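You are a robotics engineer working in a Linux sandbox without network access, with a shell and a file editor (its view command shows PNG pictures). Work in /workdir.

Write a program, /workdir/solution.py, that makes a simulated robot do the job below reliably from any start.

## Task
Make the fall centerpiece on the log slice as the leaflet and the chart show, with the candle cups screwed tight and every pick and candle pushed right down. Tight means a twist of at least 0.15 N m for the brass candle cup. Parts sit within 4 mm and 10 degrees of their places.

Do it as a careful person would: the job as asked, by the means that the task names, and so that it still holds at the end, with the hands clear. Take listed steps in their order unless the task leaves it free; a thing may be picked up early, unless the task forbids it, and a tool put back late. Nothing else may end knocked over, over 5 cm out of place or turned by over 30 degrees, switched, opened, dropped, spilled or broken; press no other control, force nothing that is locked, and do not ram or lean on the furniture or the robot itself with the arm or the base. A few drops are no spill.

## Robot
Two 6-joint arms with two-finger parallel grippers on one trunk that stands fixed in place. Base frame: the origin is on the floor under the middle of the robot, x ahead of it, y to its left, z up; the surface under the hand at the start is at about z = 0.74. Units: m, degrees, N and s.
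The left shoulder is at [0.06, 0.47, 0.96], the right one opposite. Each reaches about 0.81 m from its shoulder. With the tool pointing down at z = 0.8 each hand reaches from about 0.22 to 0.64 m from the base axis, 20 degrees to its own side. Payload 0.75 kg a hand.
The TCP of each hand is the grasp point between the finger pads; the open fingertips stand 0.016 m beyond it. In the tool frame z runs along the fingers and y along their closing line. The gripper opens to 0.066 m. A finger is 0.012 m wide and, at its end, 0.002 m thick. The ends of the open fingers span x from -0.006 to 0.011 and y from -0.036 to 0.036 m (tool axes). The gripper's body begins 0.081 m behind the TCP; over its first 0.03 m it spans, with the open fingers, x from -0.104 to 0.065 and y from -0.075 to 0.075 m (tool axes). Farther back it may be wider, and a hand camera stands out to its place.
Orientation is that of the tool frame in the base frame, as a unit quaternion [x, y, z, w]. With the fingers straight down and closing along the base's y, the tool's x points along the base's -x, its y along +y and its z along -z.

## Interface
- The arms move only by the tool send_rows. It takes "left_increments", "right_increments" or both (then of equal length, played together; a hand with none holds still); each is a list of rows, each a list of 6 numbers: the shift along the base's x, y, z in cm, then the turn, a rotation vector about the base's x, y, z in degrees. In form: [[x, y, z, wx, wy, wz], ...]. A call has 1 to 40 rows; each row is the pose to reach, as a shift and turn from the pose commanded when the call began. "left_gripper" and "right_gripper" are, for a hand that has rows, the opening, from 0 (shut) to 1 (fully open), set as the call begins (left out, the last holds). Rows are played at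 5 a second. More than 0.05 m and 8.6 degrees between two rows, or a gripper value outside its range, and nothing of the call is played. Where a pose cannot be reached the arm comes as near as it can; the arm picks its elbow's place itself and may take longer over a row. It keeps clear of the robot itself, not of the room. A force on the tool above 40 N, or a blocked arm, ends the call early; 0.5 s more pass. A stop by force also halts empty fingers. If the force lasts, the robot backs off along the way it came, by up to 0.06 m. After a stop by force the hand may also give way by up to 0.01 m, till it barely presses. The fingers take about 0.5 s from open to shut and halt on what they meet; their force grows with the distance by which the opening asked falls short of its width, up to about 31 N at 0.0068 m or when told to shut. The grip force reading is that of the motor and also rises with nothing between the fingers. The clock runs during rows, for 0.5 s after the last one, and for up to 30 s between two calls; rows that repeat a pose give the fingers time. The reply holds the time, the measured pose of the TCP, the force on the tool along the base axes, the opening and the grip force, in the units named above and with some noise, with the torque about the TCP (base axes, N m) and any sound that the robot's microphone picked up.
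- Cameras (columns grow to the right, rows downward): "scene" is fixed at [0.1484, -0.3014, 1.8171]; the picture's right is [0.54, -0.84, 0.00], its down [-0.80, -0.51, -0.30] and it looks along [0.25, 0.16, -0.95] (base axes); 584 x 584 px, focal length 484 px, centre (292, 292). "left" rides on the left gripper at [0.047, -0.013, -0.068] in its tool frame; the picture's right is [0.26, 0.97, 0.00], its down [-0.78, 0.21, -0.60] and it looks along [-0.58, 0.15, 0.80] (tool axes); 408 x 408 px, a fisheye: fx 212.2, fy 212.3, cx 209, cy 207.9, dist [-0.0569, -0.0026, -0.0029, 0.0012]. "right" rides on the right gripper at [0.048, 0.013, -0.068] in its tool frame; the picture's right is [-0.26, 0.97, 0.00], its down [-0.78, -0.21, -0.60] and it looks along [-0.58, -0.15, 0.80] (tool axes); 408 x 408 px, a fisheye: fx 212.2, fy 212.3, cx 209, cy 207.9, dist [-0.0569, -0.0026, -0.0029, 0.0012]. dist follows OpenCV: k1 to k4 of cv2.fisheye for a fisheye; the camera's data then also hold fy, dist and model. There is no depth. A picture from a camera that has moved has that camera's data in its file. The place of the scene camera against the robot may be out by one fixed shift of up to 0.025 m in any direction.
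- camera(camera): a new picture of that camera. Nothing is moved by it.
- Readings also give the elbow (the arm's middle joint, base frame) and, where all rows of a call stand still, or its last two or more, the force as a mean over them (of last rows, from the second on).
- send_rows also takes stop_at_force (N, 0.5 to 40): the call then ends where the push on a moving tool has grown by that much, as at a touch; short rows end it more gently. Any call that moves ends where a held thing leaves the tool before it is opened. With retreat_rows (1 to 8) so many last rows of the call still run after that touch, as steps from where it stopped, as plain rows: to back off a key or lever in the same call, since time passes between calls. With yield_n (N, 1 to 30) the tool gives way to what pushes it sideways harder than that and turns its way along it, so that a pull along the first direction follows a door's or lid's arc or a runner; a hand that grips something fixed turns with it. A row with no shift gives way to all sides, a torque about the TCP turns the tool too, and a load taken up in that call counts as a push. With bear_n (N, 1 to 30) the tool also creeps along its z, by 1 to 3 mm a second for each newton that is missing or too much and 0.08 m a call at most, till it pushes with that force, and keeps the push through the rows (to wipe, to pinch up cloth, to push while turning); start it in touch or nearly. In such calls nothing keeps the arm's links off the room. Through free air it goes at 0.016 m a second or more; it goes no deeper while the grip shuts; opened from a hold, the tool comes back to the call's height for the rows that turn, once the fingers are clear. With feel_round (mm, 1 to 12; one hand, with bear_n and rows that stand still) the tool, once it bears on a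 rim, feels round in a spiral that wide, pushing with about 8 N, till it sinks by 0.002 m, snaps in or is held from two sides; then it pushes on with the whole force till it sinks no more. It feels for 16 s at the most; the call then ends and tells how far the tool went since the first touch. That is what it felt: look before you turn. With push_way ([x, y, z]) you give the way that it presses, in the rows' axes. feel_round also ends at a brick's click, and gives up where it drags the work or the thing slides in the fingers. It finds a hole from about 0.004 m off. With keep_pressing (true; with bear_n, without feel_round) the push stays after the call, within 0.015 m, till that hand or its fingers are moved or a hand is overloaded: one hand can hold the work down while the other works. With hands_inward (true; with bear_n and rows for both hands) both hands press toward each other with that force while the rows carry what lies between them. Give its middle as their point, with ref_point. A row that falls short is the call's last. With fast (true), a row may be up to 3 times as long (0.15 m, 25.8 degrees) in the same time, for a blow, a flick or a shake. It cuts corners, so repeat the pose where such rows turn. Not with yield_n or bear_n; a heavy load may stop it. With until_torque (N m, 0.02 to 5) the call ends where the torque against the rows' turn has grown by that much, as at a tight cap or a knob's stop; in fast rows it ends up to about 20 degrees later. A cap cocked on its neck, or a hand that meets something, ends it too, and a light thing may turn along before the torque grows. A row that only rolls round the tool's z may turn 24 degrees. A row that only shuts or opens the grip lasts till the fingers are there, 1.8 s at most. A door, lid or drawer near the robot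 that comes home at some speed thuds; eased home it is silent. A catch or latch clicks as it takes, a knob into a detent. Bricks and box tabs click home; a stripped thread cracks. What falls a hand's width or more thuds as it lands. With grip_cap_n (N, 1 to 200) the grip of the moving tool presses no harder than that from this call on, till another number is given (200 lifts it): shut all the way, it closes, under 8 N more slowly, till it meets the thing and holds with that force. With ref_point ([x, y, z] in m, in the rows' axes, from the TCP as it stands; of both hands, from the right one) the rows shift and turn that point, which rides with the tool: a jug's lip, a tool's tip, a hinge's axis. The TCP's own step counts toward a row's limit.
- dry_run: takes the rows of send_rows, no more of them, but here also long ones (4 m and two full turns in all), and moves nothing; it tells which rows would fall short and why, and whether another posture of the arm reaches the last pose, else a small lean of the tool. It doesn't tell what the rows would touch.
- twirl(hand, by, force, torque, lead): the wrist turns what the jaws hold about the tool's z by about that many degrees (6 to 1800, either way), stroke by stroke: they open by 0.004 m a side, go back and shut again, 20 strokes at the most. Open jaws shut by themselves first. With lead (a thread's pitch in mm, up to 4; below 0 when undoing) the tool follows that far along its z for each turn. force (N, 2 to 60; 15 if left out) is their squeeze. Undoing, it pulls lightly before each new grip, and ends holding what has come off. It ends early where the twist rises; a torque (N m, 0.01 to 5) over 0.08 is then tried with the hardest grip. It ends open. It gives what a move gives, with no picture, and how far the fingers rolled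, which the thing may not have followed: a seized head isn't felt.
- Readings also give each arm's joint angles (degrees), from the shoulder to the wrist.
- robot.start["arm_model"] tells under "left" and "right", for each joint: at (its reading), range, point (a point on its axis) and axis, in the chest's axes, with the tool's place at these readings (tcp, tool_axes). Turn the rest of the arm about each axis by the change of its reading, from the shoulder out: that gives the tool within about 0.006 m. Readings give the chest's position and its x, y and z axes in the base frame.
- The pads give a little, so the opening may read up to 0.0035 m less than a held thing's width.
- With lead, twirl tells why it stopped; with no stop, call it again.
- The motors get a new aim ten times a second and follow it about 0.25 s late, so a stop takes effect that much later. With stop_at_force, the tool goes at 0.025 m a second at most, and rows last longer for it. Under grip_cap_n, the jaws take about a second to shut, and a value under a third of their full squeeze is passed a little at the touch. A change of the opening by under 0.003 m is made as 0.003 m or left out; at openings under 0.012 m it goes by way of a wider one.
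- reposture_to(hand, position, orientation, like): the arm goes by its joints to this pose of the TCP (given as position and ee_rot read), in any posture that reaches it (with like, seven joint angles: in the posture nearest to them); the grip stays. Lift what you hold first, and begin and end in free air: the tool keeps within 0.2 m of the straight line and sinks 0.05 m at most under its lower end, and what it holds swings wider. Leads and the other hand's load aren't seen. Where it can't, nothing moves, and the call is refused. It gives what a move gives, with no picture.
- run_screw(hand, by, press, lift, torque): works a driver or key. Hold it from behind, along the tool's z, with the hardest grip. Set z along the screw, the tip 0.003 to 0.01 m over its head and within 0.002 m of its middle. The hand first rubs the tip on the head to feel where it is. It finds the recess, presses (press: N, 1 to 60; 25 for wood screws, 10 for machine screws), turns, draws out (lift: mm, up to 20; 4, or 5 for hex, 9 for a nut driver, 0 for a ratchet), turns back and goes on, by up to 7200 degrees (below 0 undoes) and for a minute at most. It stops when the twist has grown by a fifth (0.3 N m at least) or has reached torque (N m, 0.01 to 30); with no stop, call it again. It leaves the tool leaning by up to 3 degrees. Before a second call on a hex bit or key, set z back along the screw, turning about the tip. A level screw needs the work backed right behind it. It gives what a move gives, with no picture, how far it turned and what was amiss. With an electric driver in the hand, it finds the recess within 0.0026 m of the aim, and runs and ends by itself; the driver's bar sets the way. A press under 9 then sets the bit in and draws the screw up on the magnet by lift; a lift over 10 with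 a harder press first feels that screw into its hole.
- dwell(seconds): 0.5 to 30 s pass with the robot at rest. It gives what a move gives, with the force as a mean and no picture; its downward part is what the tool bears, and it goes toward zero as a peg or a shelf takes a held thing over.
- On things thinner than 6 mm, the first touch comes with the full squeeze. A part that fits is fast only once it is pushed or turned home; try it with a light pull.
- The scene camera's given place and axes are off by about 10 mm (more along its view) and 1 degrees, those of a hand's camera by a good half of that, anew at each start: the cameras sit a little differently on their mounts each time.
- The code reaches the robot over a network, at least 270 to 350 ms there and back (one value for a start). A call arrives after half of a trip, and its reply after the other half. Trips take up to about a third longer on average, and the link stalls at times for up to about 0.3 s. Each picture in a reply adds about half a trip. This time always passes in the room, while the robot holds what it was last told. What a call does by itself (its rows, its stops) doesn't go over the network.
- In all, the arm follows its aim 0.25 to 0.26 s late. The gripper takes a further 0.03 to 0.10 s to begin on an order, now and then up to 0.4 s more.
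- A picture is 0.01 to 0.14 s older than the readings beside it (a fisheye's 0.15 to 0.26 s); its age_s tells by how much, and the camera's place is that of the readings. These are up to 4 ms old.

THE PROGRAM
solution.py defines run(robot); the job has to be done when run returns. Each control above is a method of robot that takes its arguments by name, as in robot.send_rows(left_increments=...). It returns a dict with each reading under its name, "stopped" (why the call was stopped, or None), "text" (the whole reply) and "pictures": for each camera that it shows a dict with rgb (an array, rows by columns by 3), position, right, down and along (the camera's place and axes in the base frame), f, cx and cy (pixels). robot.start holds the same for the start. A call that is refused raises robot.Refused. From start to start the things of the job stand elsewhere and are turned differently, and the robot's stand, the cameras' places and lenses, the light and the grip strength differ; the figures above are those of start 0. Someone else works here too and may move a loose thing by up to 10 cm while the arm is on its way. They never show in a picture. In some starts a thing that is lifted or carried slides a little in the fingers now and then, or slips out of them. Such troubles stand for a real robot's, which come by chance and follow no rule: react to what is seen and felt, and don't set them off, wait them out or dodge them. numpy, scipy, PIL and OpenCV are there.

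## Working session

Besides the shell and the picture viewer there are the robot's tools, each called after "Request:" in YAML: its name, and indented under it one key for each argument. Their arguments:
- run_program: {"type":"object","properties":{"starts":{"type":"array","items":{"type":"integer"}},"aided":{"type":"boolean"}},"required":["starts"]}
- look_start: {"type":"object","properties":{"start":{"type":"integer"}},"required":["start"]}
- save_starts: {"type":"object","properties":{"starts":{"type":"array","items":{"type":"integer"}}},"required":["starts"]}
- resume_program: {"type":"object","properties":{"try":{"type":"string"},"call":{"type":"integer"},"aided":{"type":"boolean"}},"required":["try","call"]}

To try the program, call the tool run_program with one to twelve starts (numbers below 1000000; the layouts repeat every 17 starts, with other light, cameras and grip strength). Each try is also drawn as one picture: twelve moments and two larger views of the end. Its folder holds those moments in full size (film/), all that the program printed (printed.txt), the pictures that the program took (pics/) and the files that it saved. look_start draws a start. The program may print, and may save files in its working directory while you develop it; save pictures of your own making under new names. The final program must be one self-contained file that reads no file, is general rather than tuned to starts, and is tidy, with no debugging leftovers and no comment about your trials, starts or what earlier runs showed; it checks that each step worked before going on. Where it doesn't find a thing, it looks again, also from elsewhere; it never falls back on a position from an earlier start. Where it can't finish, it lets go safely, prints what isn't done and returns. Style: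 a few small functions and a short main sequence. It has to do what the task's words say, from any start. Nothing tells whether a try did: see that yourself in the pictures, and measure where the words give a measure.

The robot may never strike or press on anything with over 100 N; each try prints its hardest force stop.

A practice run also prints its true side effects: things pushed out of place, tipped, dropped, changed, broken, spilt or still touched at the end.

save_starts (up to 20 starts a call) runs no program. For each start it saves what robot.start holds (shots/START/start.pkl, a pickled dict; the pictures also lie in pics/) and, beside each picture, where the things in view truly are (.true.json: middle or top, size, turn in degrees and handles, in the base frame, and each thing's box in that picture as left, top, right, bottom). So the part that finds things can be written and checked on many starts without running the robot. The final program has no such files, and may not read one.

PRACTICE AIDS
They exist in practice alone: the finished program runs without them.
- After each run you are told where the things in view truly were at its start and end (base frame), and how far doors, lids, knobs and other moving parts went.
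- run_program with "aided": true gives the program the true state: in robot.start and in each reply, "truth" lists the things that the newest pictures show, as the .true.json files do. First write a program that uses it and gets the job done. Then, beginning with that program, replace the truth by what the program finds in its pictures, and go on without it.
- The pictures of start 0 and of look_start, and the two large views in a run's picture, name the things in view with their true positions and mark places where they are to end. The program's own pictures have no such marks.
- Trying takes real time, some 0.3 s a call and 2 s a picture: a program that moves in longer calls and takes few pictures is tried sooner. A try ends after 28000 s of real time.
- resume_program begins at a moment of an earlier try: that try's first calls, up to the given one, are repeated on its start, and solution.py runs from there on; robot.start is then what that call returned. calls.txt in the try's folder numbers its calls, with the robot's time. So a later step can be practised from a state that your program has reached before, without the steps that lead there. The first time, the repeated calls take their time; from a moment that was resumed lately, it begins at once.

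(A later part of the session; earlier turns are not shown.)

```bash
cd /workdir; cat src/g_plan.py src/h_handle.py
```

```text
# ---------------------------------------------------- the table, and planning

LEANS = (-35, -25, -15, -7, 0, 7, 14, 21, 27, 32, 37, 42, 50, 60)
REGRIP, HALT, HOPELESS = 12, 12, 60  # costs, on a scale where a millimetre too near to something counts 1


class Seat:
    """Where a part belongs: its mouth in the log's frame, and how deep the part's tip goes in."""

    def __init__(self, kind, mouth, depth):
        self.kind, self.mouth, self.depth = kind, np.array(mouth), depth


class Scene:
    """What is known of the table: the log, the parts, their seats, and whatever else is in the way."""

    def __init__(self, log):
        self.log, self.parts, self.bad_grasps = log, [], []
        chart = 2 * (WHITE_ROSE, PUMPKIN, CONE, RED_ROSE, PUMPKIN, HYDRANGEA)
        seats = [Seat(kind, hole, 0.02) for kind, hole in zip((SIGN,) + chart, HOLES)]
        seats += [Seat(CUP, stud + 0.008 * UP, 0.0045) for stud in STUDS]
        seats += [Seat(CANDLE, stud + 0.033 * UP, 0.0205) for stud in STUDS]
        self.seats = sorted(seats, key=lambda seat: (KINDS.index(seat.kind), -round(seat.mouth[0], 3), seat.mouth[1]))

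    def update(self, parts, relief):
        self.parts = parts
        log = self.log
        self.back = max([log[0, 3] + 0.18] + [part.centre[0] + 0.05 for part in parts])
        self.corner, self.step, heights = relief
        cells = self.corner[:2] + self.step * np.moveaxis(np.indices(heights.shape), 0, -1)
        heights = np.where(norm(cells - log[:2, 3]) < 0.185, TABLE_Z, ndimage.grey_erosion(heights, 3))
        for part in parts:
            in_rack = part.tilt < 10 and part.kind is not CUP
            near = norm(cells - part.centre[:2]) < (0.055 if in_rack else 0.04)
            heights[near] = np.minimum(heights[near], RACK_Z if in_rack else TABLE_Z)
        free = TABLE_Z + self.step * np.arange(40) > (heights - 1.0 * (heights < TABLE_Z + 0.008))[..., None]
        self.room = np.float32(self.step * (ndimage.distance_transform_edt(free) - ndimage.distance_transform_edt(~free)))

    def seated(self, seat, spin=90):
        """The pose of a part in its seat."""
        return self.log @ pose(seat.mouth + (seat.kind.tip[2] - seat.depth) * UP, hand_turn(spin))

    def move_log(self, log):
        for part in self.parts:
            if part.seat:
                part.T = log @ inverse(self.log) @ part.T
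        self.log = log

    def clearance(self, points, skip=None):
        """How far each set of points (the last axis but one) stays from everything."""
        x, z = points[..., 0], points[..., 2]
        cell = np.clip(np.rint((points - self.corner) / self.step).astype(int), 0, np.array(self.room.shape) - 1)
        gaps = [z - TABLE_Z + 0.005, self.room[cell[..., 0], cell[..., 1], cell[..., 2]] + 0.002,
                np.maximum(z - LOG_Z + 0.005, norm(points[..., :2] - self.log[:2, 3]) - LOG_RADIUS),
                np.maximum(self.back + 0.47 * (z - TABLE_Z) - x, z - 1.0)]
        gap = np.min(gaps, 0)
        for part in self.parts:
            near = norm(points - part.centre) < 0.1
            if part is not skip and near.any():
                for shape in (part.kind.head, part.kind.foot):
                    gap[near] = np.minimum(gap[near], distance_to(shape, part.T, points[near]))
        return gap.min(-1)


def finger_points(opening, levels=(14, 8, 0, -10, -20, -32, -45, -62), across=3):
    """Points on the fingers, in the tool's frame; the opening and the levels along z are in mm."""
    z, half_width, thickness = (-45, -20, 0, 8, 14), (27, 18, 10, 9, 7), (28, 20, 10, 4, 2)
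    return np.vstack([block(np.linspace(-1, 1, across) * np.interp(level, z, half_width),
                            side * (opening / 2 + np.linspace(0, np.interp(level, z, thickness), across - 1)), level)
                      for level in levels for side in (-1, 1)])


@lru_cache(maxsize=None)
def hand_points(*openings):
    """Points on the hand, in the tool's frame, with the fingers at these openings in mm."""
    rail = block((-22, 0, 22), np.linspace(-78, 78, 10), (-100, -78))
    cameras = block((30, 48, 65), np.linspace(-32, 32, 5), (-100, -85, -70))
    mount = block(np.linspace(-115, -40, 5), (-30, -10, 10, 30), (-140, -98))
    wrist = solid(*[(z, 40) for z in (-125, -160, -200)])[::2]
    return np.vstack([finger_points(opening) for opening in openings] + [rail, cameras, mount, wrist])


def opening_for(kind, hold, spare=0):
    """The opening, in mm, that a part held so takes up, and some to spare."""
    return min(round(1000 * np.ptp(apply(hold, kind.head)[:, 1])) + spare, 66)


def awkwardness(arm, T, rise):
    """The cost of a posture from which the hand has to rise; infinite beyond reach."""
    q = reach(arm.hand, T)
    if q is None or reach(arm.hand, shifted(T, rise * UP)) is None:
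        return np.inf
    lean = angle(T[:3, 2], -UP)
    strain = np.maximum(0, [40, 32, -100] - np.degrees([q[2], q[4], -abs(q[3])])) @ [0.1, 0.3, 0.1]
    return strain + 0.1 * lean + 0.01 * max(0, lean - 25) ** 2


def crowding(gap):
    """The cost of coming this near to something."""
    return np.maximum(0, 9 - 1000 * gap) + 4 * np.maximum(0, 2 - 1000 * gap)


def pose_costs(scene, arm, part, poses, holds, spare, rise):
    """The cost of each pose for a hand that holds the part so, or opens round it."""
    costs = np.array([awkwardness(arm, T, rise) for T in poses])
    fit = np.flatnonzero(np.isfinite(costs))
    if len(fit):
        points = [apply(poses[i], hand_points(*(opening_for(part.kind, holds[i], s) for s in (spare, 0)))) for i in fit]
        costs[fit] += crowding(scene.clearance(np.array(points), part))
    return costs


def gap_round(kind, hold, opening, way=UP):
    """How near the hand comes to a part as it slides over it along `way`, a direction in the tool's axes."""
    points = np.vstack([hand_points(opening) - back * way for back in (0, 0.01)])
    return min(distance_to(shape, hold, points).min() for shape in (kind.head, kind.foot))


def grasps(scene, arm, part):
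    """Ways to grip a part where it is, the best first: (cost, the tool's pose)."""
    kind = part.kind
    first = heading_of(part.T[:3, 0] if part.tilt < 8 else part.axis)
    poses = [pose(part.centre + 0.003 * UP * kind.is_pick, hand_turn(first + heading, lean))
             for heading in range(0, 360, 90 if kind is SIGN else 15) for lean in LEANS]
    holds = [inverse(T) @ part.T for T in poses]
    costs = pose_costs(scene, arm, part, poses, holds, 18, 0.04)
    for i in np.flatnonzero(costs < HOPELESS):
        costs[i] += (20 if kind.is_pick else 600) * holds[i][1, 2] ** 2
        costs[i] += crowding(gap_round(kind, holds[i], opening_for(kind, holds[i], 18), -poses[i][2, :3]) + 0.004)
        costs[i] += 10 * sum(norm(bad[:3, 3] - part.centre) < 0.02 and angle(poses[i][:3, 0], bad[:3, 0]) < 25
                             for bad in scene.bad_grasps)
    return [(costs[i], poses[i]) for i in np.argsort(costs) if costs[i] < HOPELESS]


def placing(scene, arm, part, hold, seat):
    """The best way to seat a part that is held so: (cost, the tool's pose)."""
    poses = [scene.seated(seat, spin) @ inverse(hold) for spin in ([90] if part.kind is SIGN else range(0, 360, 10))]
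    costs = pose_costs(scene, arm, part, poses, [hold] * len(poses), 8, seat.depth + 0.02)
    return costs.min(), poses[costs.argmin()]


def upright_holds(kind):
    return [inverse(pose([0, 0, -0.003 * kind.is_pick], rot_z(spin) @ rot_y(-np.radians(lean))))
            for lean in LEANS for spin in ((0, np.pi) if kind is SIGN else (0,))]


def best_hold(scene, arm, part, seat):
    """The hold from which a part is best seated: (cost, hold)."""
    return min(((placing(scene, arm, part, hold, seat)[0], hold) for hold in upright_holds(part.kind)),
               key=lambda option: option[0])


def plan_move(scene, arm, part, seat):
    """The best grasp for taking a part to a seat with one arm, regripped on the way if need be: (cost, pose)."""
    options = grasps(scene, arm, part)
    if not options:
        return np.inf, None
    least = best_hold(scene, arm, part, seat)[0]
    best, known = (options[0][0] + least + REGRIP + HOPELESS * (part.kind in (CUP, CANDLE)), options[0][1]), {}
    for cost, T in options:
        if cost + least >= best[0]:
            break
        hold = inverse(T) @ part.T
        key = tuple(np.rint(20 * hold[:3, 1:3] if part.kind is SIGN else 20 * hold[:3, 2]).ravel())
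        if key not in known:
            known[key] = placing(scene, arm, part, hold, seat)[0]
        if cost + known[key] < best[0]:
            best = (cost + known[key], T)
    return best


def halts(scene, seat):
    """Free places on the log where one hand can leave a part for the other."""
    if seat.kind is CUP:
        return [Seat(CUP, point, 0.0) for point in ring(0.09, [-90, -45, 0, 45, 90])]
    alike = [s for s in scene.seats if s.kind is seat.kind or s.kind.is_pick and seat.kind.is_pick]
    return [Seat(seat.kind, s.mouth, s.depth) for s in alike if s is not seat
            and all(norm(part.centre - scene.seated(s)[:3, 3]) > 0.03 for part in scene.parts if part.kind is not CUP)]


def plan(scene, arms, part, seat):
    """Which arm takes a part next, by what grasp and where to: to its seat, or to a halt on the way."""
    options = [plan_move(scene, arm, part, seat) + (arm, seat) for arm in arms]
    near, far = sorted(arms, key=lambda arm: norm(part.centre - shoulder(arm.hand)))
    if min(option[0] for option in options) > HALT:
        def remoteness(halt):
            return max(norm(scene.seated(halt)[:3, 3] - shoulder(arm.hand)) for arm in arms)

        for halt in sorted(halts(scene, seat), key=remoteness)[:3]:
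            cost, grasp = plan_move(scene, near, part, halt)
            now, part.T = part.T, scene.seated(halt)
            onward = min(plan_move(scene, arm, part, seat)[0] for arm in (far, near))
            part.T = now
            options.append((cost + HALT + onward, grasp, near, halt))
    cost, grasp, arm, goal = min(options, key=lambda option: option[0])
    if cost > 2 * HOPELESS:
        raise Trouble("no way to take the %s to its place" % part.kind.name)
    note("plan", part.kind.name, arm.hand, "halt" * (goal is not seat), np.round([o[0] for o in options], 1))
    return arm, grasp, goal
# ------------------------------------------------- taking and holding parts

def travel(scene, arm, T, load=(), **options):
    """Goes up, over and down to a pose, or as near as it can; `load`: points of what the hand holds."""
    cloud = np.vstack([hand_points(round(1000 * arm.width)), np.reshape(load, (-1, 3))])
    top = height = max(apply(part.T, part.kind.head)[:, 2].max() for part in scene.parts) + 0.02

    def raised(T, height):
        q = within_reach(arm, T, T[2, 3] + height - apply(T, cloud)[:, 2].min())
        if q is None:
            raise Trouble("the way is out of reach")
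        return q

    for _ in range(4):
        start, end = raised(arm.tool, height), raised(T, height)
        dip = top - min(apply(forward(arm.hand, q), cloud)[:, 2].min() for q in np.linspace(start, end, 12))
        if dip < 0.005:
            break
        height += dip
    moved = np.abs(start - arm.joints).max() < 0.01 or arm.line(forward(arm.hand, start), step=0.02)
    if not (moved and arm.swing(end, **options) and arm.line(forward(arm.hand, raised(T, 0)), step=0.015, rest=3)):
        raise Trouble("the arm was stopped on its way")


def displacement(part, view):
    """How far a picture shows a part to be from where it is thought, level; None if it isn't there."""
    kind = part.kind
    hidden = solid((50, 12), (79, 12)) if kind is CANDLE else None
    T, likeness = fit_solids([Patch(view, part.centre, 0.07 if kind is CANDLE else 0.045)],
                             [(kind.colour, kind.head, hidden)], part.T)
    sight = unit(T[:3, 3] - view.T[:3, 3])
    change = T[:3, 3] - part.centre
    change -= sight * change[2] / sight[2]
    note("  there: likeness %.2f change" % likeness, (1000 * change).round(1))
    return change if likeness > 0.4 and norm(change) < 0.008 else None


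def reach_for(scene, arm, part, grasp):
    """Brings the open fingers down round a part, after a last look at it; gives its pose in the tool's frame."""
    hold = inverse(grasp) @ part.T
    park(arm.other)
    travel(scene, arm, shifted(grasp, 0.075 * UP), opening=opening_for(part.kind, hold, 18) / 1000, grip_cap_n=200)
    change = displacement(part, arm.look())
    if change is None:
        raise Trouble("the %s is not where it was" % part.kind.name)
    part.T, grasp = shifted(part.T, change), shifted(grasp, change)
    arm.line(shifted(grasp, 0.04 * UP))
    if not arm.line(shifted(grasp, 0.008 * UP), step=0.006, stop_at_force=12) or \
            arm.lower(np.zeros(3), grasp[:3, 3], force=8) > grasp[2, 3] + 0.004:
        scene.bad_grasps.append(grasp)
        st(arm, "  met")
        raise Trouble("the fingers met something beside the %s" % part.kind.name)
    return inverse(arm.tool) @ part.T


def take(scene, arm, part, grasp):
    """Grips a part and lifts it out."""
    hold = reach_for(scene, arm, part, grasp)
    st(arm, "  at part")
    arm.grip(0, part.kind.squeeze)
    st(arm, "  gripped")
    part.arm, part.hold, part.seat = arm, shifted(hold, [0, -hold[1, 3], 0]), None
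    arm.line(shifted(arm.tool, 0.04 * UP), step=0.005)
    st(arm, "  lifted")
    note("  pre", (1e3 * hold[:3, 3]).round(1), hold[:3, 2].round(3))
    if not holding(arm, part.kind):
        scene.bad_grasps.append(grasp)
    check_held(part)


def holding(arm, kind):
    return arm.width > (0.002 if kind is SIGN else 0.008)


def check_held(part):
    if not holding(part.arm, part.kind):
        part.arm = None
        raise Trouble("the %s is not in the fingers" % part.kind.name)


def measure(scene, part):
    """Shows a held part to the other hand's camera from all round, to learn just how it is held."""
    arm, watcher, kind = part.arm, part.arm.other, part.kind
    foot = apply(part.hold, kind.tip - [0, 0, 0.01])
    places = [at_station(arm, roll * np.sign(arm.joints[5]), foot) for roll in (140, 70, 0, -70, -140)]
    travel(scene, arm, places[0], apply(part.hold, kind.body))
    check_held(part)
    watcher.swing(backward(watcher.hand, at_station(watcher, None, [0.02, 0, 0.075])), opening=0.066, grip_cap_n=200)
    patches = []
    for T in places:
        arm.swing(backward(arm.hand, T), rest=3)
        check_held(part)
        patches.append(Patch(watcher.look(), foot, 0.055 if kind is CANDLE else 0.036, arm.tool, 72))
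    keep(patches, kind, part.hold)
    part.hold = fit_hold(patches, kind, part.hold)


def fit_hold(patches, kind, hold):
    pieces, turns = [(kind.foot_colour, kind.foot, solid((0, 13), (25, 13)) if kind is CANDLE else None)], (5, 5, 0)
    if kind.is_pick:
        ways = directions(3000)
        way, _ = stem_direction(patches, kind, hold[:3, 3], ways[angle(ways, hold[:3, 2]) < 60])
        hold, turns = pointed(hold, way), (15, 15, 0)
        pieces = [("green", kind.foot, np.vstack([1.1 * kind.head, solid((1000 * kind.tip[2] - 19, 9))]))]
    if kind is CUP:
        pieces = [("gold", kind.body, None), ("hollow", solid((18, 3)), None)]
    hold, likeness = fit_solids(patches, pieces, hold, turns, (0.003, 0.0015, 0.0008), shift=0.005, slack=0.002)
    note("  hold: likeness %.2f centre" % likeness, (1000 * hold[:3, 3]).round(1), "tip", (1000 * apply(hold, kind.tip)).round(1), "axis", hold[:3, 2].round(3))
    if likeness < 0.4:
        raise Trouble("the %s could not be made out in the hand" % kind.name)
    return hold


def let_go(part):
    arm, part.arm = part.arm, None
    arm.grip(opening_for(part.kind, part.hold, 8) / 1000)
    arm.line(shifted(arm.tool, 0.04 * UP), step=0.006)


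def set_down(scene, part):
    """Lays a held part on a free spot of the table."""
    arm, body = part.arm, apply(part.hold, part.kind.body)
    park(arm.other)
    poses = [pose([x, y * SIDE[arm.hand], TABLE_Z + max(body[:, 2].max(), 0.02)], hand_turn(heading))
             for x in np.arange(0.26, 0.55, 0.03) for y in np.arange(0.1, 0.7, 0.03) for heading in (0, 90)]
    poses = [T for T in poses if awkwardness(arm, T, 0.06) < 3]
    round_it = solid((0, 40), (0, 60), (0, 0)) + 0.04 * UP
    T = poses[scene.clearance(np.array([np.r_[T[:2, 3], TABLE_Z] + round_it for T in poses]), part).argmax()]
    travel(scene, arm, shifted(T, 0.025 * UP), body)
    arm.lower(np.zeros(3), T[:3, 3] - 0.01 * UP, force=4)
    let_go(part)
```

```bash
cd /workdir; cat src/i_regrip.py src/j_insert.py src/k_main.py; cat dev/kit.py; cat /tmp/sol_full.py; cat shownotes.py
```

```text
# ------------------------------------------- turning a part, from hand to hand

def stem_holds(kind):
    """Holds on the end of a part's stem, from below and aslant."""
    turns = [rot_z(np.radians(spin)) @ rot_y(np.radians(180 - slant))
             for spin in range(0, 360, 180 if kind is SIGN else 20) for slant in (-80, -65, -50, -35, 35, 50, 65, 80)]
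    return [inverse(pose(kind.tip - [0, 0, 0.007 + kind.foot[:, 1].max() / 2] - 0.009 * R[:, 2], R)) for R in turns]


def backed(T, by):
    return T @ pose([0, 0, -by])


def gap_between(hold, opening, other_hold, other_opening):
    """How near two hands come to each other on one part."""
    relative = hold @ inverse(other_hold)
    fingers = [finger_points(width, range(14, -30, -4), 5) for width in (opening, other_opening)]
    bodies = [hand_points(width) for width in (opening, other_opening)]
    rear = bodies[0][:, 2] < -0.04
    return min(cdist(fingers[0], apply(relative, fingers[1])).min(),
               cdist(bodies[0][rear], apply(relative, bodies[1])).min() - 0.02)


def meetings(kind, giver, hold, opening, wanted, taker_opening):
    """Ways to pass a part to the other hand in one of the wanted holds, the best first:
    (cost, the giver's pose, the taker's hold)."""
    options, over = [], np.array([0, -SIDE[giver.hand], 0])
    for other in wanted:
        a, b = hold[2, :3], other[2, :3]
        if not 100 < angle(a, b) < 155:
            continue
        R = np.c_[over, -UP, np.cross(over, -UP)] @ np.array([unit(a - b), unit(a + b), unit(np.cross(a, b))])
        for yaw in (0, 0.3, -0.3):
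            T = pose(STATION - 0.05 * UP, rot_z(yaw) @ R)
            if all(reach(arm.hand, backed(T @ inverse(h), by)) is not None
                   for arm, h in ((giver, hold), (giver.other, other)) for by in (0, 0.09)):
                cost = crowding(gap_between(hold, opening, other, taker_opening)) + 0.05 * abs(angle(a, b) - 115)
                cost += crowding(gap_round(kind, other, taker_opening) + 0.004)
                options.append((cost, T @ inverse(hold), other))
                break
    return sorted(options, key=lambda option: option[0])


def linked(arm, other):
    """Whether both hands hold one thing: the other hand then follows a small tug."""
    before, change = other.tool, np.linalg.solve(jacobian(arm.hand, arm.joints, arm.tool[:3, 3]),
                                                 np.r_[0.006 * unit(-arm.tool[:3, 2] * [1, 1, 0]), 0, 0, 0])
    arm.nudge(change, rest=3)
    followed = norm(other.tool[:3, 3] - before[:3, 3])
    st(arm, "  tug %.2f" % (1000 * followed))
    st(other, "      ")
    arm.nudge(-change, rest=2)
    return followed > 0.0005


def hand_over(part, place, wanted, opening, squeeze):
    """The other hand takes the part in the wanted hold, and the first lets go and draws back."""
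    giver, taker = part.arm, part.arm.other
    taker.line(backed(taker.tool, 0.05))
    giver.swing(backward(giver.hand, place), rest=3)
    grasp = giver.tool @ part.hold @ inverse(wanted)
    arrived = taker.swing(backward(taker.hand, backed(grasp, 0.09)), opening=opening / 1000, grip_cap_n=200) and \
        taker.line(backed(grasp, 0.025), step=0.008) and taker.line(grasp, step=0.003, rest=2) and taker.line(grasp, rest=2)
    st(taker, "  taker off %s" % (1000 * (inverse(grasp) @ taker.tool)[:3, 3]).round(1))
    if arrived:
        taker.grip(0, squeeze)
    st(taker, "  taker shut")
    if not (arrived and linked(taker, giver)):
        taker.grip(opening / 1000)
        taker.line(backed(taker.tool, 0.08))
        raise Trouble("the %s could not be passed from hand to hand" % part.kind.name)
    hold = inverse(taker.tool) @ giver.tool @ part.hold
    giver.grip(min(giver.width + 0.018, 0.066))
    part.arm, part.hold = taker, hold
    giver.line(backed(giver.tool, 0.08), step=0.006)


def regrip(part, hold):
    """Changes the hold on a part: the other hand has it by the stem meanwhile."""
    arm, kind = part.arm, part.kind
    narrow = round(2000 * kind.foot[:, 1].max()) + 14
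    before, after = opening_for(kind, part.hold, 14), opening_for(kind, hold, 18)
    wanted = [hold @ pose([0, 0, 0], rot_z(spin)) for spin in np.radians([0] if kind is SIGN else range(0, 360, 20))]
    options = [(first[0] + second[0], first, second)
               for first in meetings(kind, arm, part.hold, before, stem_holds(kind), narrow)[:8]
               for second in meetings(kind, arm.other, first[2], narrow, wanted, after)[:1]]
    if not options:
        raise Trouble("the %s can't be turned in the hands" % kind.name)
    _, first, second = min(options, key=lambda option: option[0])
    note("  regrip", first[0], second[0])
    hand_over(part, *first[1:], narrow, 30)
    hand_over(part, *second[1:], after, kind.squeeze)
# ------------------------------------------------------------- seating parts

POKES = np.vstack([np.zeros(3), ring(0.002, [0, 180, 60, 240, 120, 300])])


def sight_holes(scene, view, point):
    """Corrects the log's pose by the holes in a picture, chiefly by those near a point."""
    spots = apply(inverse(scene.log), view.on_level(dark_spots(view.rgb), LOG_Z))
    gaps = cdist(HOLES, spots) if len(spots) else np.ones((len(HOLES), 1))
    seen = gaps.min(1) < 0.01
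    if not seen.any():
        return False
    holes, spots = HOLES[seen], spots[gaps.argmin(1)[seen]]
    trust = 1 / (0.0003 + 0.01 * norm(holes - point))[:, None]
    x = least_squares(lambda x: np.r_[(trust * (holes @ rot_z(x[2]).T + np.r_[x[:2], 0] - spots)).ravel(), x * [100, 100, 30]],
                      np.zeros(3), loss="soft_l1").x
    note("  holes", np.flatnonzero(seen), (1000 * x).round(1))
    scene.move_log(scene.log @ pose(np.r_[x[:2], 0], rot_z(x[2])))
    return True


def sight_seat(scene, part, seat):
    """Corrects the log's pose by a look at the seat from the hand that holds the part."""
    view = part.arm.look()
    if seat.kind is not CANDLE:
        return sight_holes(scene, view, seat.mouth)
    cup = scene.log @ pose(seat.mouth * [1, 1, 0] + CUP.tip[2] * UP, hand_turn(0))
    candle = apply(inverse(cup) @ part.arm.tool @ part.hold, 1.1 * CANDLE.body)
    T, likeness = fit_solids([Patch(view, cup[:3, 3], 0.035, count=64)], [("gold", CUP.head, candle)], cup,
                             shift=(0.005, 0.005, 0), edges=(0.003, 0.001))
    note("  cup", likeness, 1000 * (T - cup)[:3, 3])
    if likeness > 0.4:
        scene.move_log(shifted(scene.log, T[:3, 3] - cup[:3, 3]))
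    return likeness > 0.4


def enter(arm, tip, mouth, depth):
    """Lets the tip down into a mouth, feeling round for it if it misses."""
    for offset in POKES:
        low = arm.lower(tip, mouth + offset - (depth + 0.002) * UP)
        st(arm, "  poke %s" % (1000 * (apply(arm.tool, tip) - mouth)).round(1))
        if low < mouth[2] - depth + 0.0025:
            return True
        arm.line(shifted(arm.tool, (mouth[2] + 0.009 - low) * UP), step=0.004)
    return False


def insert(scene, part, seat):
    """Puts a held part into its seat and pushes it right down. False if it didn't go in; it is then lifted clear."""
    arm, kind, tip = part.arm, part.kind, apply(part.hold, part.kind.tip)
    in_log = inverse(scene.log) @ placing(scene, arm, part, part.hold, seat)[1]
    T = scene.log @ in_log
    aside = 0.022 * unit(T[:3, 0] * [1, 1, 0]) * (part.hold[0, 2] < 0.3)
    park(arm.other)
    travel(scene, arm, shifted(T, (seat.depth + 0.04) * UP - aside), apply(part.hold, kind.body))
    check_held(part)
    if not sight_seat(scene, part, seat):
        raise Trouble("the place for the %s is not to be seen" % kind.name)
    T, mouth = scene.log @ in_log, apply(scene.log, seat.mouth)
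    arm.line(shifted(T, (seat.depth + 0.02) * UP))
    arm.line(shifted(T, (seat.depth + 0.012) * UP), step=0.005)
    if enter(arm, tip, mouth, min(seat.depth, 0.01)):
        low = arm.lower(tip, np.r_[apply(arm.tool, tip)[:2], mouth[2] - seat.depth - 0.008], force=kind.push)
        st(arm, "  pushed %s" % (1000 * (apply(arm.tool, tip) - mouth)).round(1))
        check_held(part)
        if low < mouth[2] - seat.depth + 0.005:
            return True
    arm.line(shifted(T, (seat.depth + 0.025) * UP), step=0.005)
    return False


def move(scene, part, arm, grasp, seat):
    """Takes a part, learns how it is held, turns it in the hands if need be, and leaves it in a seat."""
    take(scene, arm, part, grasp)
    for _ in range(5):
        measure(scene, part)
        least, better = best_hold(scene, arm, part, seat)
        if placing(scene, arm, part, part.hold, seat)[0] > least + REGRIP:
            regrip(part, better)
        elif insert(scene, part, seat):
            part.T, part.seat = scene.seated(seat), seat
            let_go(part)
            if displacement(part, arm.look()) is None:
                part.seat = None
                raise Trouble("the %s did not stay in its place" % part.kind.name)
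            return
    raise Trouble("the %s does not go into its place" % part.kind.name)


# ------------------------------------------------------------- screwing cups

TIGHT = 0.24  # N m as the wrist reads it, which leaves a margin over its own friction


def best_stroke(scene, arms, cup):
    """The arm, and the poses in which it turns a cup clockwise, as far as it can in one grip."""
    options = []
    for arm in arms:
        for lean in LEANS[2:-3]:
            poses = [pose(cup.centre, hand_turn(heading, lean)) for heading in range(360, -360, -7)]
            costs = pose_costs(scene, arm, cup, poses, [inverse(T) @ cup.T for T in poses], 14, 0.03)
            first = 0
            for i, T in enumerate(poses):
                if costs[i] > 10:
                    first = i + 1
                elif i > first and np.abs(backward(arm.hand, T) - backward(arm.hand, poses[i - 1])).max() > 0.3:
                    first = i
                elif 4 < i - first < 38:
                    options.append((costs[first:i + 1].max() + 40 / (i - first), arm, poses[first:i + 1]))
    if not options:
        raise Trouble("no hand can turn the candle cup")
    return min(options, key=lambda option: option[0])[1:]


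def twist(arm):
    """The torque that the hand puts on what it holds, clockwise as seen from the wrist."""
    return -np.dot(arm.reply[arm.hand + "_ft_torque"], arm.tool[:3, 2])


def screw(scene, arms, cup):
    """Turns a cup down its stud stroke by stroke, till it is tight."""
    arm, poses = best_stroke(scene, arms, cup)
    stroke = [inverse(cup.T) @ T for T in poses]
    note("  screw", arm.hand, len(poses), angle(poses[0][:3, 2], -UP))
    reach_for(scene, arm, cup, poses[0])
    turned = 0
    while turned < 6 * 360:
        arm.grip(0, CUP.squeeze)
        start = arm.tool
        st(arm, "  grip")
        if not holding(arm, CUP):
            break
        path = [backward(arm.hand, shifted(cup.T @ T, -UP * min(turned + 7 * i, 1260) / 360000)) for i, T in enumerate(stroke)]
        free = arm.follow(path[1:], until_torque=0.14)
        st(arm, "  stroke %d twist %.2f" % (turned, twist(arm)))
        if not free or twist(arm) > 0.12:
            for _ in range(20):
                if twist(arm) > TIGHT:
                    arm.grip(0.04)
                    arm.line(shifted(arm.tool, 0.04 * UP), step=0.006)
                    cup.T = shifted(cup.T, UP * (LOG_Z + CUP.tip[2] - cup.centre[2]))
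                    return
                arm.nudge(np.radians([0, 0, 0, 0, 0, 2.5]), rest=3)
                st(arm, "  tighten %.2f" % twist(arm))
        turned += 7 * len(stroke) - 7
        arm.grip(0.042)
        arm.follow(path[-2::-1], rest=2)
    cup.seat = None
    raise Trouble("the candle cup does not get tight")
# ------------------------------------------------------------ the whole job

def survey(scene, arms):
    """Looks over the whole table: finds the parts that are not yet in their seats, and what is in the way."""
    views = []
    for arm in arms:
        park(arm)
        park(arm.other)
        views += sweep(arm, scene.log)
    parts = [part for part in scene.parts if part.seat]
    found = [part for kind in KINDS for part in spot_parts(views, scene.log, kind)]
    for part in sorted(found, key=lambda part: -part.likeness):
        if sum(p.kind is part.kind for p in parts) < part.kind.count and not any(overlap(part, p) for p in parts):
            parts.append(part)
    scene.update(parts, relief(views, scene.log))
    saved(scene, arms, views)


def overlap(a, b):
    return min(distance_to(shape, b.T, a.centre) for shape in (b.kind.head, b.kind.foot)) < 0.006


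def part_for(scene, seat):
    """The part for a seat: what is left of a kind is shared out from right to left."""
    seats = [s for s in scene.seats if s.kind is seat.kind and all(part.seat is not s for part in scene.parts)]
    parts = [part for part in scene.parts if part.kind is seat.kind and part.seat not in scene.seats]
    if not parts:
        raise Trouble("a %s is not to be seen" % seat.kind.name)
    rank = sum(s.mouth[1] < seat.mouth[1] for s in seats)
    return sorted(parts, key=lambda part: part.centre[1])[min(rank, len(parts) - 1)]


def free_hands(scene, arms):
    """Lays down whatever is held and draws both arms back."""
    for part in scene.parts:
        if part.arm:
            set_down(scene, part)
    for arm in arms:
        if arm.tool[2, 3] < 0.9:
            arm.grip(arm.width + 0.008)
        park(arm)


def fill(scene, arms, seat):
    """Gets a part into this seat; after any trouble it looks the table over and begins again."""
    for _ in range(4):
        try:
            part = part_for(scene, seat)
            while part.seat is not seat:
                move(scene, part, *plan(scene, arms, part, seat))
            if part.kind is CUP:
                screw(scene, arms, part)
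            done(scene, arms, part)
            return
        except Trouble as trouble:
            print("Looking again, as %s." % trouble)
            note("TROUBLE", trouble)
            free_hands(scene, arms)
            survey(scene, arms)
    raise Trouble("a %s could not be put in its place" % seat.kind.name)


def run(robot):
    arms = right, left = Arm(robot, "right"), Arm(robot, "left")
    right.other, left.other = left, right
    scene = Scene(calibrate(arms))
    survey(scene, arms)
    for seat in scene.seats:
        fill(scene, arms, seat)
    free_hands(scene, arms)
"""development glue: loads the source parts, records every call"""
import glob,pickle,time,numpy as np
np.set_printoptions(precision=4,suppress=True,linewidth=170)
NOTE=[None]
def note(*a):
    if NOTE[0] is None: print(*a)
    else: print(*a,file=NOTE[0],flush=True)
for _f in sorted(glob.glob('/workdir/src/*.py')): exec(compile(open(_f).read(),_f,'exec'))
class Tap:
    def __init__(s,robot):
        s._r=robot; s.start=robot.start; s.Refused=robot.Refused; s.n=0; s.log=[]; s.truth=robot.start.get('truth'); NOTE[0]=open('notes.txt','w')
    def __getattr__(s,name):
        def f(**k):
            r=getattr(s._r,name)(**k); s.n+=name!='dry_run' or 1
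            if r.get('stopped'): note('   [%d stopped: %s]'%(s.n,r['stopped']))
            s.log.append((name,k,{a:b for a,b in r.items() if a!='pictures'}))
            if r.get('truth'): s.truth=r['truth']
            return r
        return f
    def save(s): pickle.dump((s.start,s.log),open('log.pkl','wb'))
def make_arms(robot):
    L,R=Arm(robot,'left'),Arm(robot,'right'); L.other,R.other=R,L; return L,R
def extra(r):
    return ' | '.join(l for l in r['text'].split('\n') if not l.startswith(('left_','right_','chest','time_s','left joints','right joints')))
def resume(robot,path):
    robot=Tap(robot); L,R=make_arms(robot); s=pickle.load(open(path,'rb')); L.model,R.model=s[:2]
    return robot,L,R,s[2]
def snap(arm,name):
    v=arm.look(); cv2.imwrite(name+'.png',v.rgb[...,::-1]); return v
def st(arm,tag='',pt=(0,0,0)):
    note(tag,'p',(apply(arm.tool,pt)*1e3).round(1),'tilt %.1f'%angle(arm.tool[:3,2],-UP),'F',arm.force,'Tq',arm.reply[arm.hand+'_ft_torque'],'w',arm.width,arm.reply[arm.hand+'_grip_force'],extra(arm.reply))
def save_views(views,path):
    pickle.dump([dict(hand=v.arm.hand,white=v.arm.white,hands=v.hands,q=v.q,rgb=v.rgb,focal=v.focal,centre=v.centre,dist=v.dist,tool=v.tool,T=v.T,told=v.told) for v in views],open(path,'wb'))
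def load_views(path):
    import types
    out=[]; arms={}
    for d in pickle.load(open(path,'rb')):
        v=View.__new__(View); v.__dict__.update(d); out.append(v)
        v.arm=arms.setdefault(d['hand'],types.SimpleNamespace(hand=d['hand'],white=d.get('white')))
        if 'hands' not in d: v.hands=[(v.tool,0.066)]
    for a in arms.values():
        if a.white is None: a.white=table_grey([v for v in out if v.arm is a])
    return out
def ortho(v,x0,x1,y0,y1,z,res=0.001):
    xs=np.arange(x1,x0,-res); ys=np.arange(y1,y0,-res)
    P=np.zeros((len(xs),len(ys),3)); P[...,0]=xs[:,None]; P[...,1]=ys[None]; P[...,2]=z
    px=v.project(P).astype(np.float32)
    return cv2.remap(v.rgb,px[...,0],px[...,1],cv2.INTER_CUBIC)[...,::-1].copy()
def crop(v,p,half=0.04,n=300,up=UP):
    d=unit(p-v.T[:3,3]); a=np.cross(d,up)
    if norm(a)<0.2: a=np.cross(d,[1,0,0])
    a=unit(a); b=np.cross(d,a); s=np.linspace(-half,half,n)
    P=p+s[None,:,None]*a+s[:,None,None]*b
    px=v.project(P).astype(np.float32)
    return cv2.remap(v.rgb,px[...,0],px[...,1],cv2.INTER_CUBIC)[...,::-1].copy()
def sheet(ims,cols,path='/tmp/m.png'):
    ims=list(ims)+[np.zeros_like(ims[0])]*(-len(ims)%cols)
    cv2.imwrite(path,np.vstack([np.hstack(ims[i:i+cols]) for i in range(0,len(ims),cols)]))
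KK=np.array([73,285,244,40,70,8.])
def cmdq(arm,q,n=3,**o):
    A,B=forward(arm.hand,arm.aim),forward(arm.hand,q); row=np.r_[100*(B[:3,3]-A[:3,3]),np.degrees(turn_vector(B[:3,:3]@A[:3,:3].T))]
    r=arm.rows([row/2]+[row]*n,**o); arm.aim=q; return r
def tru(robot,name,near):
    c=[t for t in robot.truth if name in t['name']]
    if not c: return None
    t=min(c,key=lambda t:norm(np.array(t['centre'])-near))
    return t if norm(np.array(t['centre'])-near)<0.05 else None
def trus(robot,name,near):
    t=tru(robot,name,near); return None if t is None else (t['centre'],t['tilt'],t['foot_top_z'])
SURVEYS=sorted(glob.glob('/workdir/runs/024_start*'))+['/workdir/runs/023_start%d'%i for i in (0,1,2,7)]
def run_truth(run):
    import os
    if os.path.exists(run+'/truth.pkl'): return pickle.load(open(run+'/truth.pkl','rb'))
    start,lg=pickle.load(open(run+'/log.pkl','rb')); out=[]
    for r in [start]+[c[2] for c in lg]:
        for t in r.get('truth') or []:
            if not any(u['name']==t['name'] and norm(np.subtract(u['centre'],t['centre']))<0.01 for u in out): out.append(t)
    pickle.dump(out,open(run+'/truth.pkl','wb')); return out
KEPT=[]
def keep(patches,kind,hold):
    KEPT.append(1); pickle.dump(([p.__dict__ for p in patches],kind.name,hold),open('patch%02d.pkl'%len(KEPT),'wb'))
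def load_patches(path):
    ps,n,hold=pickle.load(open(path,'rb')); out=[]
    for d in ps: p=Patch.__new__(Patch); p.__dict__.update(d); out.append(p)
    return out,{k.name:k for k in KINDS}[n],hold
def patch_image(p,shapes=(),n=200):
    t=p.tones.reshape(p.count,p.count,4); c=np.dstack([1-t[...,0]-t[...,1],t[...,1],t[...,0]])*3*t[...,2:3]*130
    c=c*(0.6+0.4*p.clear.reshape(p.count,p.count,1)); im=cv2.resize(c.clip(0,255).astype(np.uint8),(n,n),interpolation=cv2.INTER_CUBIC)
    for P in shapes:
        uv=((p.flat(P)+p.half)/p.step+0.5)*n/p.count-0.5; cv2.polylines(im,[(cv2.convexHull(np.float32(uv))*16).astype(np.int32)],True,(255,0,255),1,cv2.LINE_AA,4)
    return im
def resume_scene(robot,run):
    robot,L,R,log=resume(robot,run+'/state.pkl'); vs=load_views(run+'/views.pkl')
    for a in (L,R): a.white=[v for v in vs if v.arm.hand==a.hand][0].arm.white
    return robot,L,R,old_scene(run)
def old_scene(run):
    K={k.name:k for k in KINDS}; ps,r=pickle.load(open(run+'/parts.pkl','rb'))
    sc=Scene(pickle.load(open(run+'/state.pkl','rb'))[2]); sc.update([Part(K[n],T,l) for n,T,l in ps],r); return sc
RELIEF=[None]
def snapshot(scene,arms):
    n=arms[0].robot.n+OFFSET[0]
    seat=lambda s: None if s is None else scene.seats.index(s) if s in scene.seats else (s.mouth,s.depth)
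    pickle.dump(dict(arms=[(a.model,a.white,a.aim) for a in arms],log=scene.log,bad=scene.bad_grasps,room=(scene.corner,scene.step,scene.room.astype(np.float16),scene.back),
        parts=[(p.kind.name,p.T,p.likeness,seat(p.seat)) for p in scene.parts]),open('snap%04d.pkl'%n,'wb'))
    note('SNAP',n,'t=%.0f cpu=%.0f'%(arms[0].reply['time_s'],time.process_time()))
OFFSET=[0]
def restore(robot,path):
    d=pickle.load(open(path,'rb')); OFFSET[0]=int(path[-8:-4]); L,R=make_arms(robot); K={k.name:k for k in KINDS}
    for a,(m,w,aim) in zip((R,L),d['arms']): a.model,a.white,a.aim=m,w,aim
    sc=Scene(d['log']); sc.bad_grasps=d['bad']; sc.corner,sc.step,room,sc.back=d['room']; sc.room=room.astype(np.float32)
    for n,T,l,s in d['parts']:
        p=Part(K[n],T,l); p.seat=None if s is None else sc.seats[s] if isinstance(s,int) else Seat(K[n],*s); sc.parts.append(p)
    return sc,(R,L)
def saved(scene,arms,views):
    save_views(views,'views%04d.pkl'%(arms[0].robot.n+OFFSET[0]))
    note('survey',' '.join('%s%s:%d(%d,%d,%d)t%d'%(p.kind.name[:3],'*'*bool(p.seat),100*p.likeness,*(1000*p.centre),p.tilt) for p in scene.parts)); snapshot(scene,arms)
def done(scene,arms,part):
    r=arms[0].robot
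    note('  DONE',part.kind.name,(1000*part.centre).round(),trus(r,part.kind.name.split()[-1],part.centre) if r.truth else ''); snapshot(scene,arms)
import sys,traceback; sys.path.insert(0,'/workdir/dev')
import kit
def run(robot):
    robot=kit.Tap(robot)
    try: kit.run(robot)
    except Exception: kit.note(traceback.format_exc()); print('EXC',traceback.format_exc()[-200:])
    finally: robot.save()
import sys,re
f='runs/%s/notes.txt'%sys.argv[1]; L=open(f).read().split('\n')
a=int(sys.argv[2]) if len(sys.argv)>2 else 0; b=int(sys.argv[3]) if len(sys.argv)>3 else len(L)
skip=sys.argv[4] if len(sys.argv)>4 else 'at part|lifted|^  grip |slack|^survey|^SNAP|^  pre'
for i,l in enumerate(L[a:b],a):
    if re.search(skip,l) or not l: continue
    l=re.sub(r'Tq \[[^]]*\] ','',l); l=re.sub(r'\s+',' ',l).replace('[ ','[').replace(' ]',']').replace('likeness ','').replace('right hand out of reach, approached as far as the arm can','OOR').replace('left hand out of reach, approached as far as the arm can','OOR')
    l=re.sub(r"stops so far.*|; the commanded.*|stopped in row.*\(right hand\): the torque.*","",l); print(i,l[:150])
```

```bash
cd /workdir; wc -l runs/030_start0/notes.txt; python3 shownotes.py 030_start0 | cut -c1-140 | tail -120; ls runs/030_start0
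```

```text
272 runs/030_start0/notes.txt
120  tighten 0.05 p [329.7 -169.1 791.2] tilt 1.8 F [0. -1.8 5.8] w 0.0259 31.2 
121  tighten 0.08 p [329.7 -169.1 791.2] tilt 1.8 F [0.7 -2.8 3.2] w 0.0259 31.5 
122  tighten 0.09 p [329.6 -169. 791.2] tilt 1.7 F [-1.7 -3.4 1.1] w 0.0259 31.6 
123  tighten 0.06 p [329.6 -169. 791.2] tilt 1.7 F [-0.1 -3.3 7.] w 0.0259 31.7 
124  tighten 0.01 p [329.5 -169. 791.1] tilt 1.7 F [-0.2 -2.9 6.4] w 0.0259 30.8 
125  tighten 0.06 p [329.5 -169. 791.1] tilt 1.7 F [-0.5 -3.8 6.3] w 0.0259 31.5 
127  stroke 259 twist 0.03 p [331.1 -168.6 792.6] tilt 2.3 F [1.1 -2. 6.4] w 0.0273 31.3 
129  stroke 518 twist 0.03 p [331.8 -169.7 788.4] tilt 0.8 F [0.8 -0.8 13.3] w 0.0271 31.1 
131  [895 stopped: 
132  stroke 777 twist -0.10 p [327.5 -165.1 788.1] tilt 0.5 F [-0.6 0.3 0.1] w 0.0265 31.2 
133  tighten 0.09 p [327.6 -165.1 788.1] tilt 0.5 F [1.1 0.4 0.2] w 0.0265 31.1 
134  tighten 0.03 p [327.7 -165. 788.1] tilt 0.3 F [-0.2 1.1 -0.9] w 0.0264 31.3 
135  tighten 0.03 p [327.8 -164.9 788.1] tilt 0.4 F [0.6 0.8 0.1] w 0.0264 31.1 
136  tighten 0.09 p [327.9 -164.9 788.1] tilt 0.3 F [1.5 -0.1 0.] w 0.0264 30.4 
137  tighten 0.03 p [328. -164.8 788.1] tilt 0.3 F [0.3 0.5 -0.2] w 0.0264 30.7 
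138  tighten 0.06 p [328. -164.9 788.] tilt 0.4 F [-0.1 0.5 -1.2] w 0.0264 30.4 
139  tighten 0.08 p [328.1 -164.8 788.] tilt 0.3 F [0.8 2.1 0.4] w 0.0264 30.8 
140  tighten 0.02 p [328.2 -164.8 788.] tilt 0.4 F [1.7 0.9 0.] w 0.0264 31.0 
141  tighten 0.11 p [328.3 -164.8 788.] tilt 0.3 F [2.1 1.6 -0.5] w 0.0264 31.1 
142  tighten 0.04 p [328.4 -164.8 788.] tilt 0.4 F [0.3 1. -0.8] w 0.0264 31.5 
143  tighten 0.08 p [328.5 -164.7 788.] tilt 0.3 F [2.1 0.9 -0.1] w 0.0264 31.1 
144  tighten 0.01 p [328.6 -164.5 788.] tilt 0.4 F [1.6 2.4 0.3] w 0.0264 31.0 
145  tighten 0.02 p [328.6 -164.5 788.] tilt 0.5 F [0.1 0.5 0.2] w 0.0263 30.4 
146  tighten 0.00 p [328.9 -164.6 788.] tilt 0.5 F [1.2 1.6 -0.3] w 0.0263 30.8 
147  tighten 0.04 p [328.8 -164.6 788.] tilt 0.7 F [2.6 1.1 -3.8] w 0.0263 30.5 
148  tighten 0.09 p [329. -164.6 788.] tilt 0.6 F [1.4 -0.2 -0.7] w 0.0263 30.6 
149  tighten 0.08 p [329. -164.6 788.1] tilt 0.6 F [1.6 0.8 0.5] w 0.0263 30.4 
150  tighten 0.04 p [329.2 -164.8 788.2] tilt 0.6 F [2.1 1.1 0.7] w 0.0263 30.8 
151  tighten 0.06 p [329.4 -164.9 788.2] tilt 0.7 F [2.3 1.5 0.9] w 0.0262 31.0 
152  tighten 0.05 p [329.4 -164.9 788.2] tilt 0.8 F [2. 1.4 0.7] w 0.0262 31.3 
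154  [920 stopped: 
155  stroke 1036 twist -0.18 p [328.4 -163.4 789.8] tilt 1.3 F [-0.7 0.1 1.7] w 0.0259 30.4 
156  tighten 0.24 p [328.4 -163.4 789.8] tilt 1.4 F [0.9 -0.1 0.3] w 0.0259 30.9 
157  DONE candle cup [328. -167. 790.] None
159 plan candle cup right [4.9 4.9]
160  there: 0.93 change [0.7 0.9 0.]
161  met p [226.2 129.2 763.8] tilt 13.9 F [-1.2 0. 4.8] w 0.0467 0.0 
162 TROUBLE the fingers met something beside the candle cup
165 plan candle cup right [5.3 5.3]
166  there: 0.95 change [1.3 1.1 0.]
167 OUT OF REACH OOR: row 3 (row 3: the arm would meet the robot's body; short by 0.007 m and 0.0 degrees) | 
168 OUT OF REACH OOR: row 1 (row 1: the arm would meet the robot's body; short by 0.008 m and 0.0 degrees) | 
169  met p [226.4 125.8 801.] tilt 13.8 F [-0.2 -1. 2.5] w 0.0467 0.1 OOR: row 1 (row 1: the arm would meet the robot's body; short by 0.008
170 TROUBLE the fingers met something beside the candle cup
173 plan candle cup left [5.8 5.7]
174  there: 0.92 change [1.1 1.4 0.]
175 OUT OF REACH OOR: row 1 (row 1: the arm would meet the robot's body; short by 0.003 m and 0.0 degrees) | 
176  met p [228.7 131.4 792.9] tilt 14.2 F [-0.4 -0.7 1.1] w 0.0466 0.1 OOR: row 1 (row 1: the arm would meet the robot's body; short by 0.0
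177 TROUBLE the fingers met something beside the candle cup
180 plan candle cup left [6.2 6.]
181  there: 0.93 change [-2.3 -0.5 0.]
183  gripped p [222.1 129.2 757.8] tilt 14.4 F [-0.5 1.7 9.5] w 0.0259 31.0 
187  hold: 0.84 centre [2.1 -0.1 -1.8] tip [8.4 0.1 15.1] axis [0.349 0.012 0.937]
188  holes [0 6 7 8 11 12] [-0. 0.1 0.1]
189  poke [1. -0.5 0.] p [340.8 -98.2 797.1] tilt 21.3 F [1.5 0. 8.] w 0.0256 31.0 
190  poke [-0.9 -1.7 -3.5] p [338.9 -99.4 793.5] tilt 21.3 F [2.1 -5. 5.6] w 0.0256 30.6 
191  pushed [-0.9 -1.7 -3.5] p [338.9 -99.4 793.5] tilt 21.3 F [2.1 -5. 5.6] w 0.0256 30.6 
192  there: 0.71 change [0. -5.3 0.]
193  screw right 38 0.00011459665254114654
194  there: 0.94 change [-0.7 0.2 0.]
196  stroke 0 twist 0.10 p [343.5 -98. 788.7] tilt 0.4 F [1. -1. 13.2] w 0.0253 31.2 
198  [1261 stopped: 
199  stroke 259 twist -0.04 p [339.5 -94.1 787.9] tilt 0.2 F [0.3 -0.5 3.6] w 0.0257 30.9 
200  tighten 0.10 p [339.6 -94.1 787.9] tilt 0.2 F [-0.6 -0.6 0.] w 0.0255 31.4 
201  tighten -0.01 p [339.6 -94.1 787.9] tilt 0.2 F [-1.1 -0.8 -0.8] w 0.0255 30.7 
202  tighten 0.04 p [339.7 -94.1 787.9] tilt 0.1 F [-0.7 -0.6 -0.2] w 0.0254 31.0 
203  tighten 0.06 p [339.7 -94.1 787.9] tilt 0.1 F [0.8 0.9 1.7] w 0.0254 30.3 
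204  tighten 0.08 p [339.8 -94. 787.8] tilt 0.2 F [0.8 0.4 1.8] w 0.0254 31.2 
205  tighten 0.06 p [339.8 -94. 787.9] tilt 0.1 F [0.1 0.2 0.7] w 0.0254 31.1 
206  tighten 0.10 p [339.8 -94. 787.9] tilt 0.1 F [1.1 0.6 -3.5] w 0.0254 30.8 
207  tighten 0.06 p [339.9 -94. 787.8] tilt 0.2 F [0. 0.5 1.] w 0.0254 31.4 
208  tighten 0.07 p [339.9 -94. 787.8] tilt 0.2 F [-0.6 0.2 -4.3] w 0.0254 31.5 
209  tighten 0.10 p [340. -94. 787.8] tilt 0.2 F [0.5 0. -3.4] w 0.0254 30.8 
210  tighten 0.04 p [340. -93.9 787.8] tilt 0.2 F [0.6 -0.8 -2.8] w 0.0254 31.4 
211  tighten 0.10 p [340. -93.8 787.8] tilt 0.5 F [0.4 0.3 -2.3] w 0.0253 30.6 
212  tighten 0.10 p [340.1 -93.8 787.8] tilt 0.5 F [1.3 -0.8 -4.] w 0.0253 30.9 
213  tighten 0.12 p [340.1 -93.8 787.8] tilt 0.4 F [1.4 -0.3 -4.2] w 0.0253 30.4 
214  tighten 0.18 p [340.3 -93.8 787.7] tilt 0.5 F [0.8 0.4 1.6] w 0.0253 31.2 
215  tighten 0.15 p [340.3 -93.8 787.8] tilt 0.5 F [0.8 0.6 0.4] w 0.0253 31.1 
216  tighten 0.18 p [340.3 -93.9 787.8] tilt 0.7 F [1.1 1. 0.9] w 0.0253 31.0 
217  tighten 0.11 p [340.4 -93.9 787.8] tilt 0.6 F [1. 1.3 -3.6] w 0.0253 31.3 
218  tighten 0.09 p [340.4 -93.9 787.8] tilt 0.9 F [1.2 -0.2 -5.3] w 0.0253 31.5 
219  tighten 0.27 p [340.5 -94.1 788.] tilt 0.8 F [2.3 1.7 3.6] w 0.0253 31.1 
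221  [1286 stopped: 
222  stroke 518 twist -0.09 p [339.7 -96.3 788.] tilt 1.4 F [-0.1 -0.3 1.5] w 0.0253 31.5 
223  tighten 0.08 p [339.7 -96.3 788.] tilt 1.4 F [-0.5 -1.1 2.3] w 0.0253 31.0 
224  tighten 0.11 p [339.6 -96.3 788.] tilt 1.4 F [-0.1 1.7 1.] w 0.0253 31.0 
225  tighten 0.13 p [339.5 -96.3 788.1] tilt 1.5 F [0.3 0. -0.4] w 0.0253 31.3 
226  tighten 0.04 p [339.5 -96.3 788.1] tilt 1.6 F [-0.4 -1.1 -0.7] w 0.0253 31.3 
227  tighten 0.12 p [339.4 -96.3 788.1] tilt 1.6 F [1. -0.3 0.1] w 0.0253 31.0 
228  tighten 0.12 p [339.4 -96.3 788.1] tilt 1.6 F [-0.2 0. 1.3] w 0.0253 30.8 
229  tighten 0.08 p [339.3 -96.3 788.2] tilt 1.6 F [-0.1 1.3 0.] w 0.0253 31.2 
230  tighten 0.17 p [339.2 -96.3 788.2] tilt 1.6 F [-0.2 0.3 0.] w 0.0253 31.2 
231  tighten 0.13 p [339.2 -96.3 788.1] tilt 1.8 F [-0.4 -1.2 -0.4] w 0.0253 31.1 
232  tighten 0.16 p [339. -96.2 788.] tilt 1.8 F [-0.6 0.1 0.6] w 0.0253 30.6 
233  tighten 0.13 p [339. -96.2 788.1] tilt 1.8 F [0.5 0.3 0.2] w 0.0253 31.0 
234  tighten 0.13 p [338.9 -96.2 788.1] tilt 1.9 F [0.3 -0.1 -0.4] w 0.0253 30.9 
235  tighten 0.11 p [338.8 -96.2 788.1] tilt 1.9 F [-1.5 -0.3 -0.7] w 0.0254 30.9 
236  tighten 0.22 p [338.8 -96.2 788.1] tilt 1.9 F [0.3 -0.5 1.5] w 0.0254 31.0 
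237  tighten 0.22 p [338.7 -96.1 788.2] tilt 2.0 F [-0.4 -1.3 0.3] w 0.0254 31.2 
238  tighten 0.26 p [338.6 -96.1 788.2] tilt 2.0 F [0.1 -1.2 1.1] w 0.0254 30.9 
239  DONE candle cup [339. -95. 790.] None
241 plan sign left [inf 1.8]
242  there: 0.77 change [-3.5 1.3 0.]
244  gripped p [469.9 176. 790.7] tilt 7.0 F [2.2 -2.6 1.3] w 0.005 30.7 
248  hold: 0.40 centre [10.7 -2. 3.6] tip [-2. -1.3 45.1] axis [-0.293 0.015 0.956]
249 TROUBLE the sign could not be made out in the hand
252 TROUBLE a sign is not to be seen
255 TROUBLE a sign is not to be seen
258 TROUBLE a sign is not to be seen
261 Traceback (most recent call last):
262  File "solution.py", line 16, in run
263  try: kit.run(robot)
264  ~~~~~~~^^^^^^^
265  File "/workdir/src/k_main.py", line 69, in run
266  fill(scene, arms, seat)
267  ~~~~^^^^^^^^^^^^^^^^^^^
268  File "/workdir/src/k_main.py", line 60, in fill
269  raise Trouble("a %s could not be put in its place" % seat.kind.name)
270 kit.Trouble: a sign could not be put in its place
calls.txt
film
film.png
log.pkl
notes.txt
patch01.pkl
patch02.pkl
patch03.pkl
patch04.pkl
patch05.pkl
patch06.pkl
patch07.pkl
patch08.pkl
patch09.pkl
pics
printed.txt
snap0163.pkl
snap0322.pkl
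snap0438.pkl
snap0804.pkl
snap0923.pkl
snap1037.pkl
snap1111.pkl
snap1184.pkl
snap1304.pkl
snap1408.pkl
snap1474.pkl
snap1540.pkl
snap1606.pkl
solution.py
views0163.pkl
views0322.pkl
views0438.pkl
views1037.pkl
views1111.pkl
views1184.pkl
views1408.pkl
views1474.pkl
views1540.pkl
views1606.pkl
```

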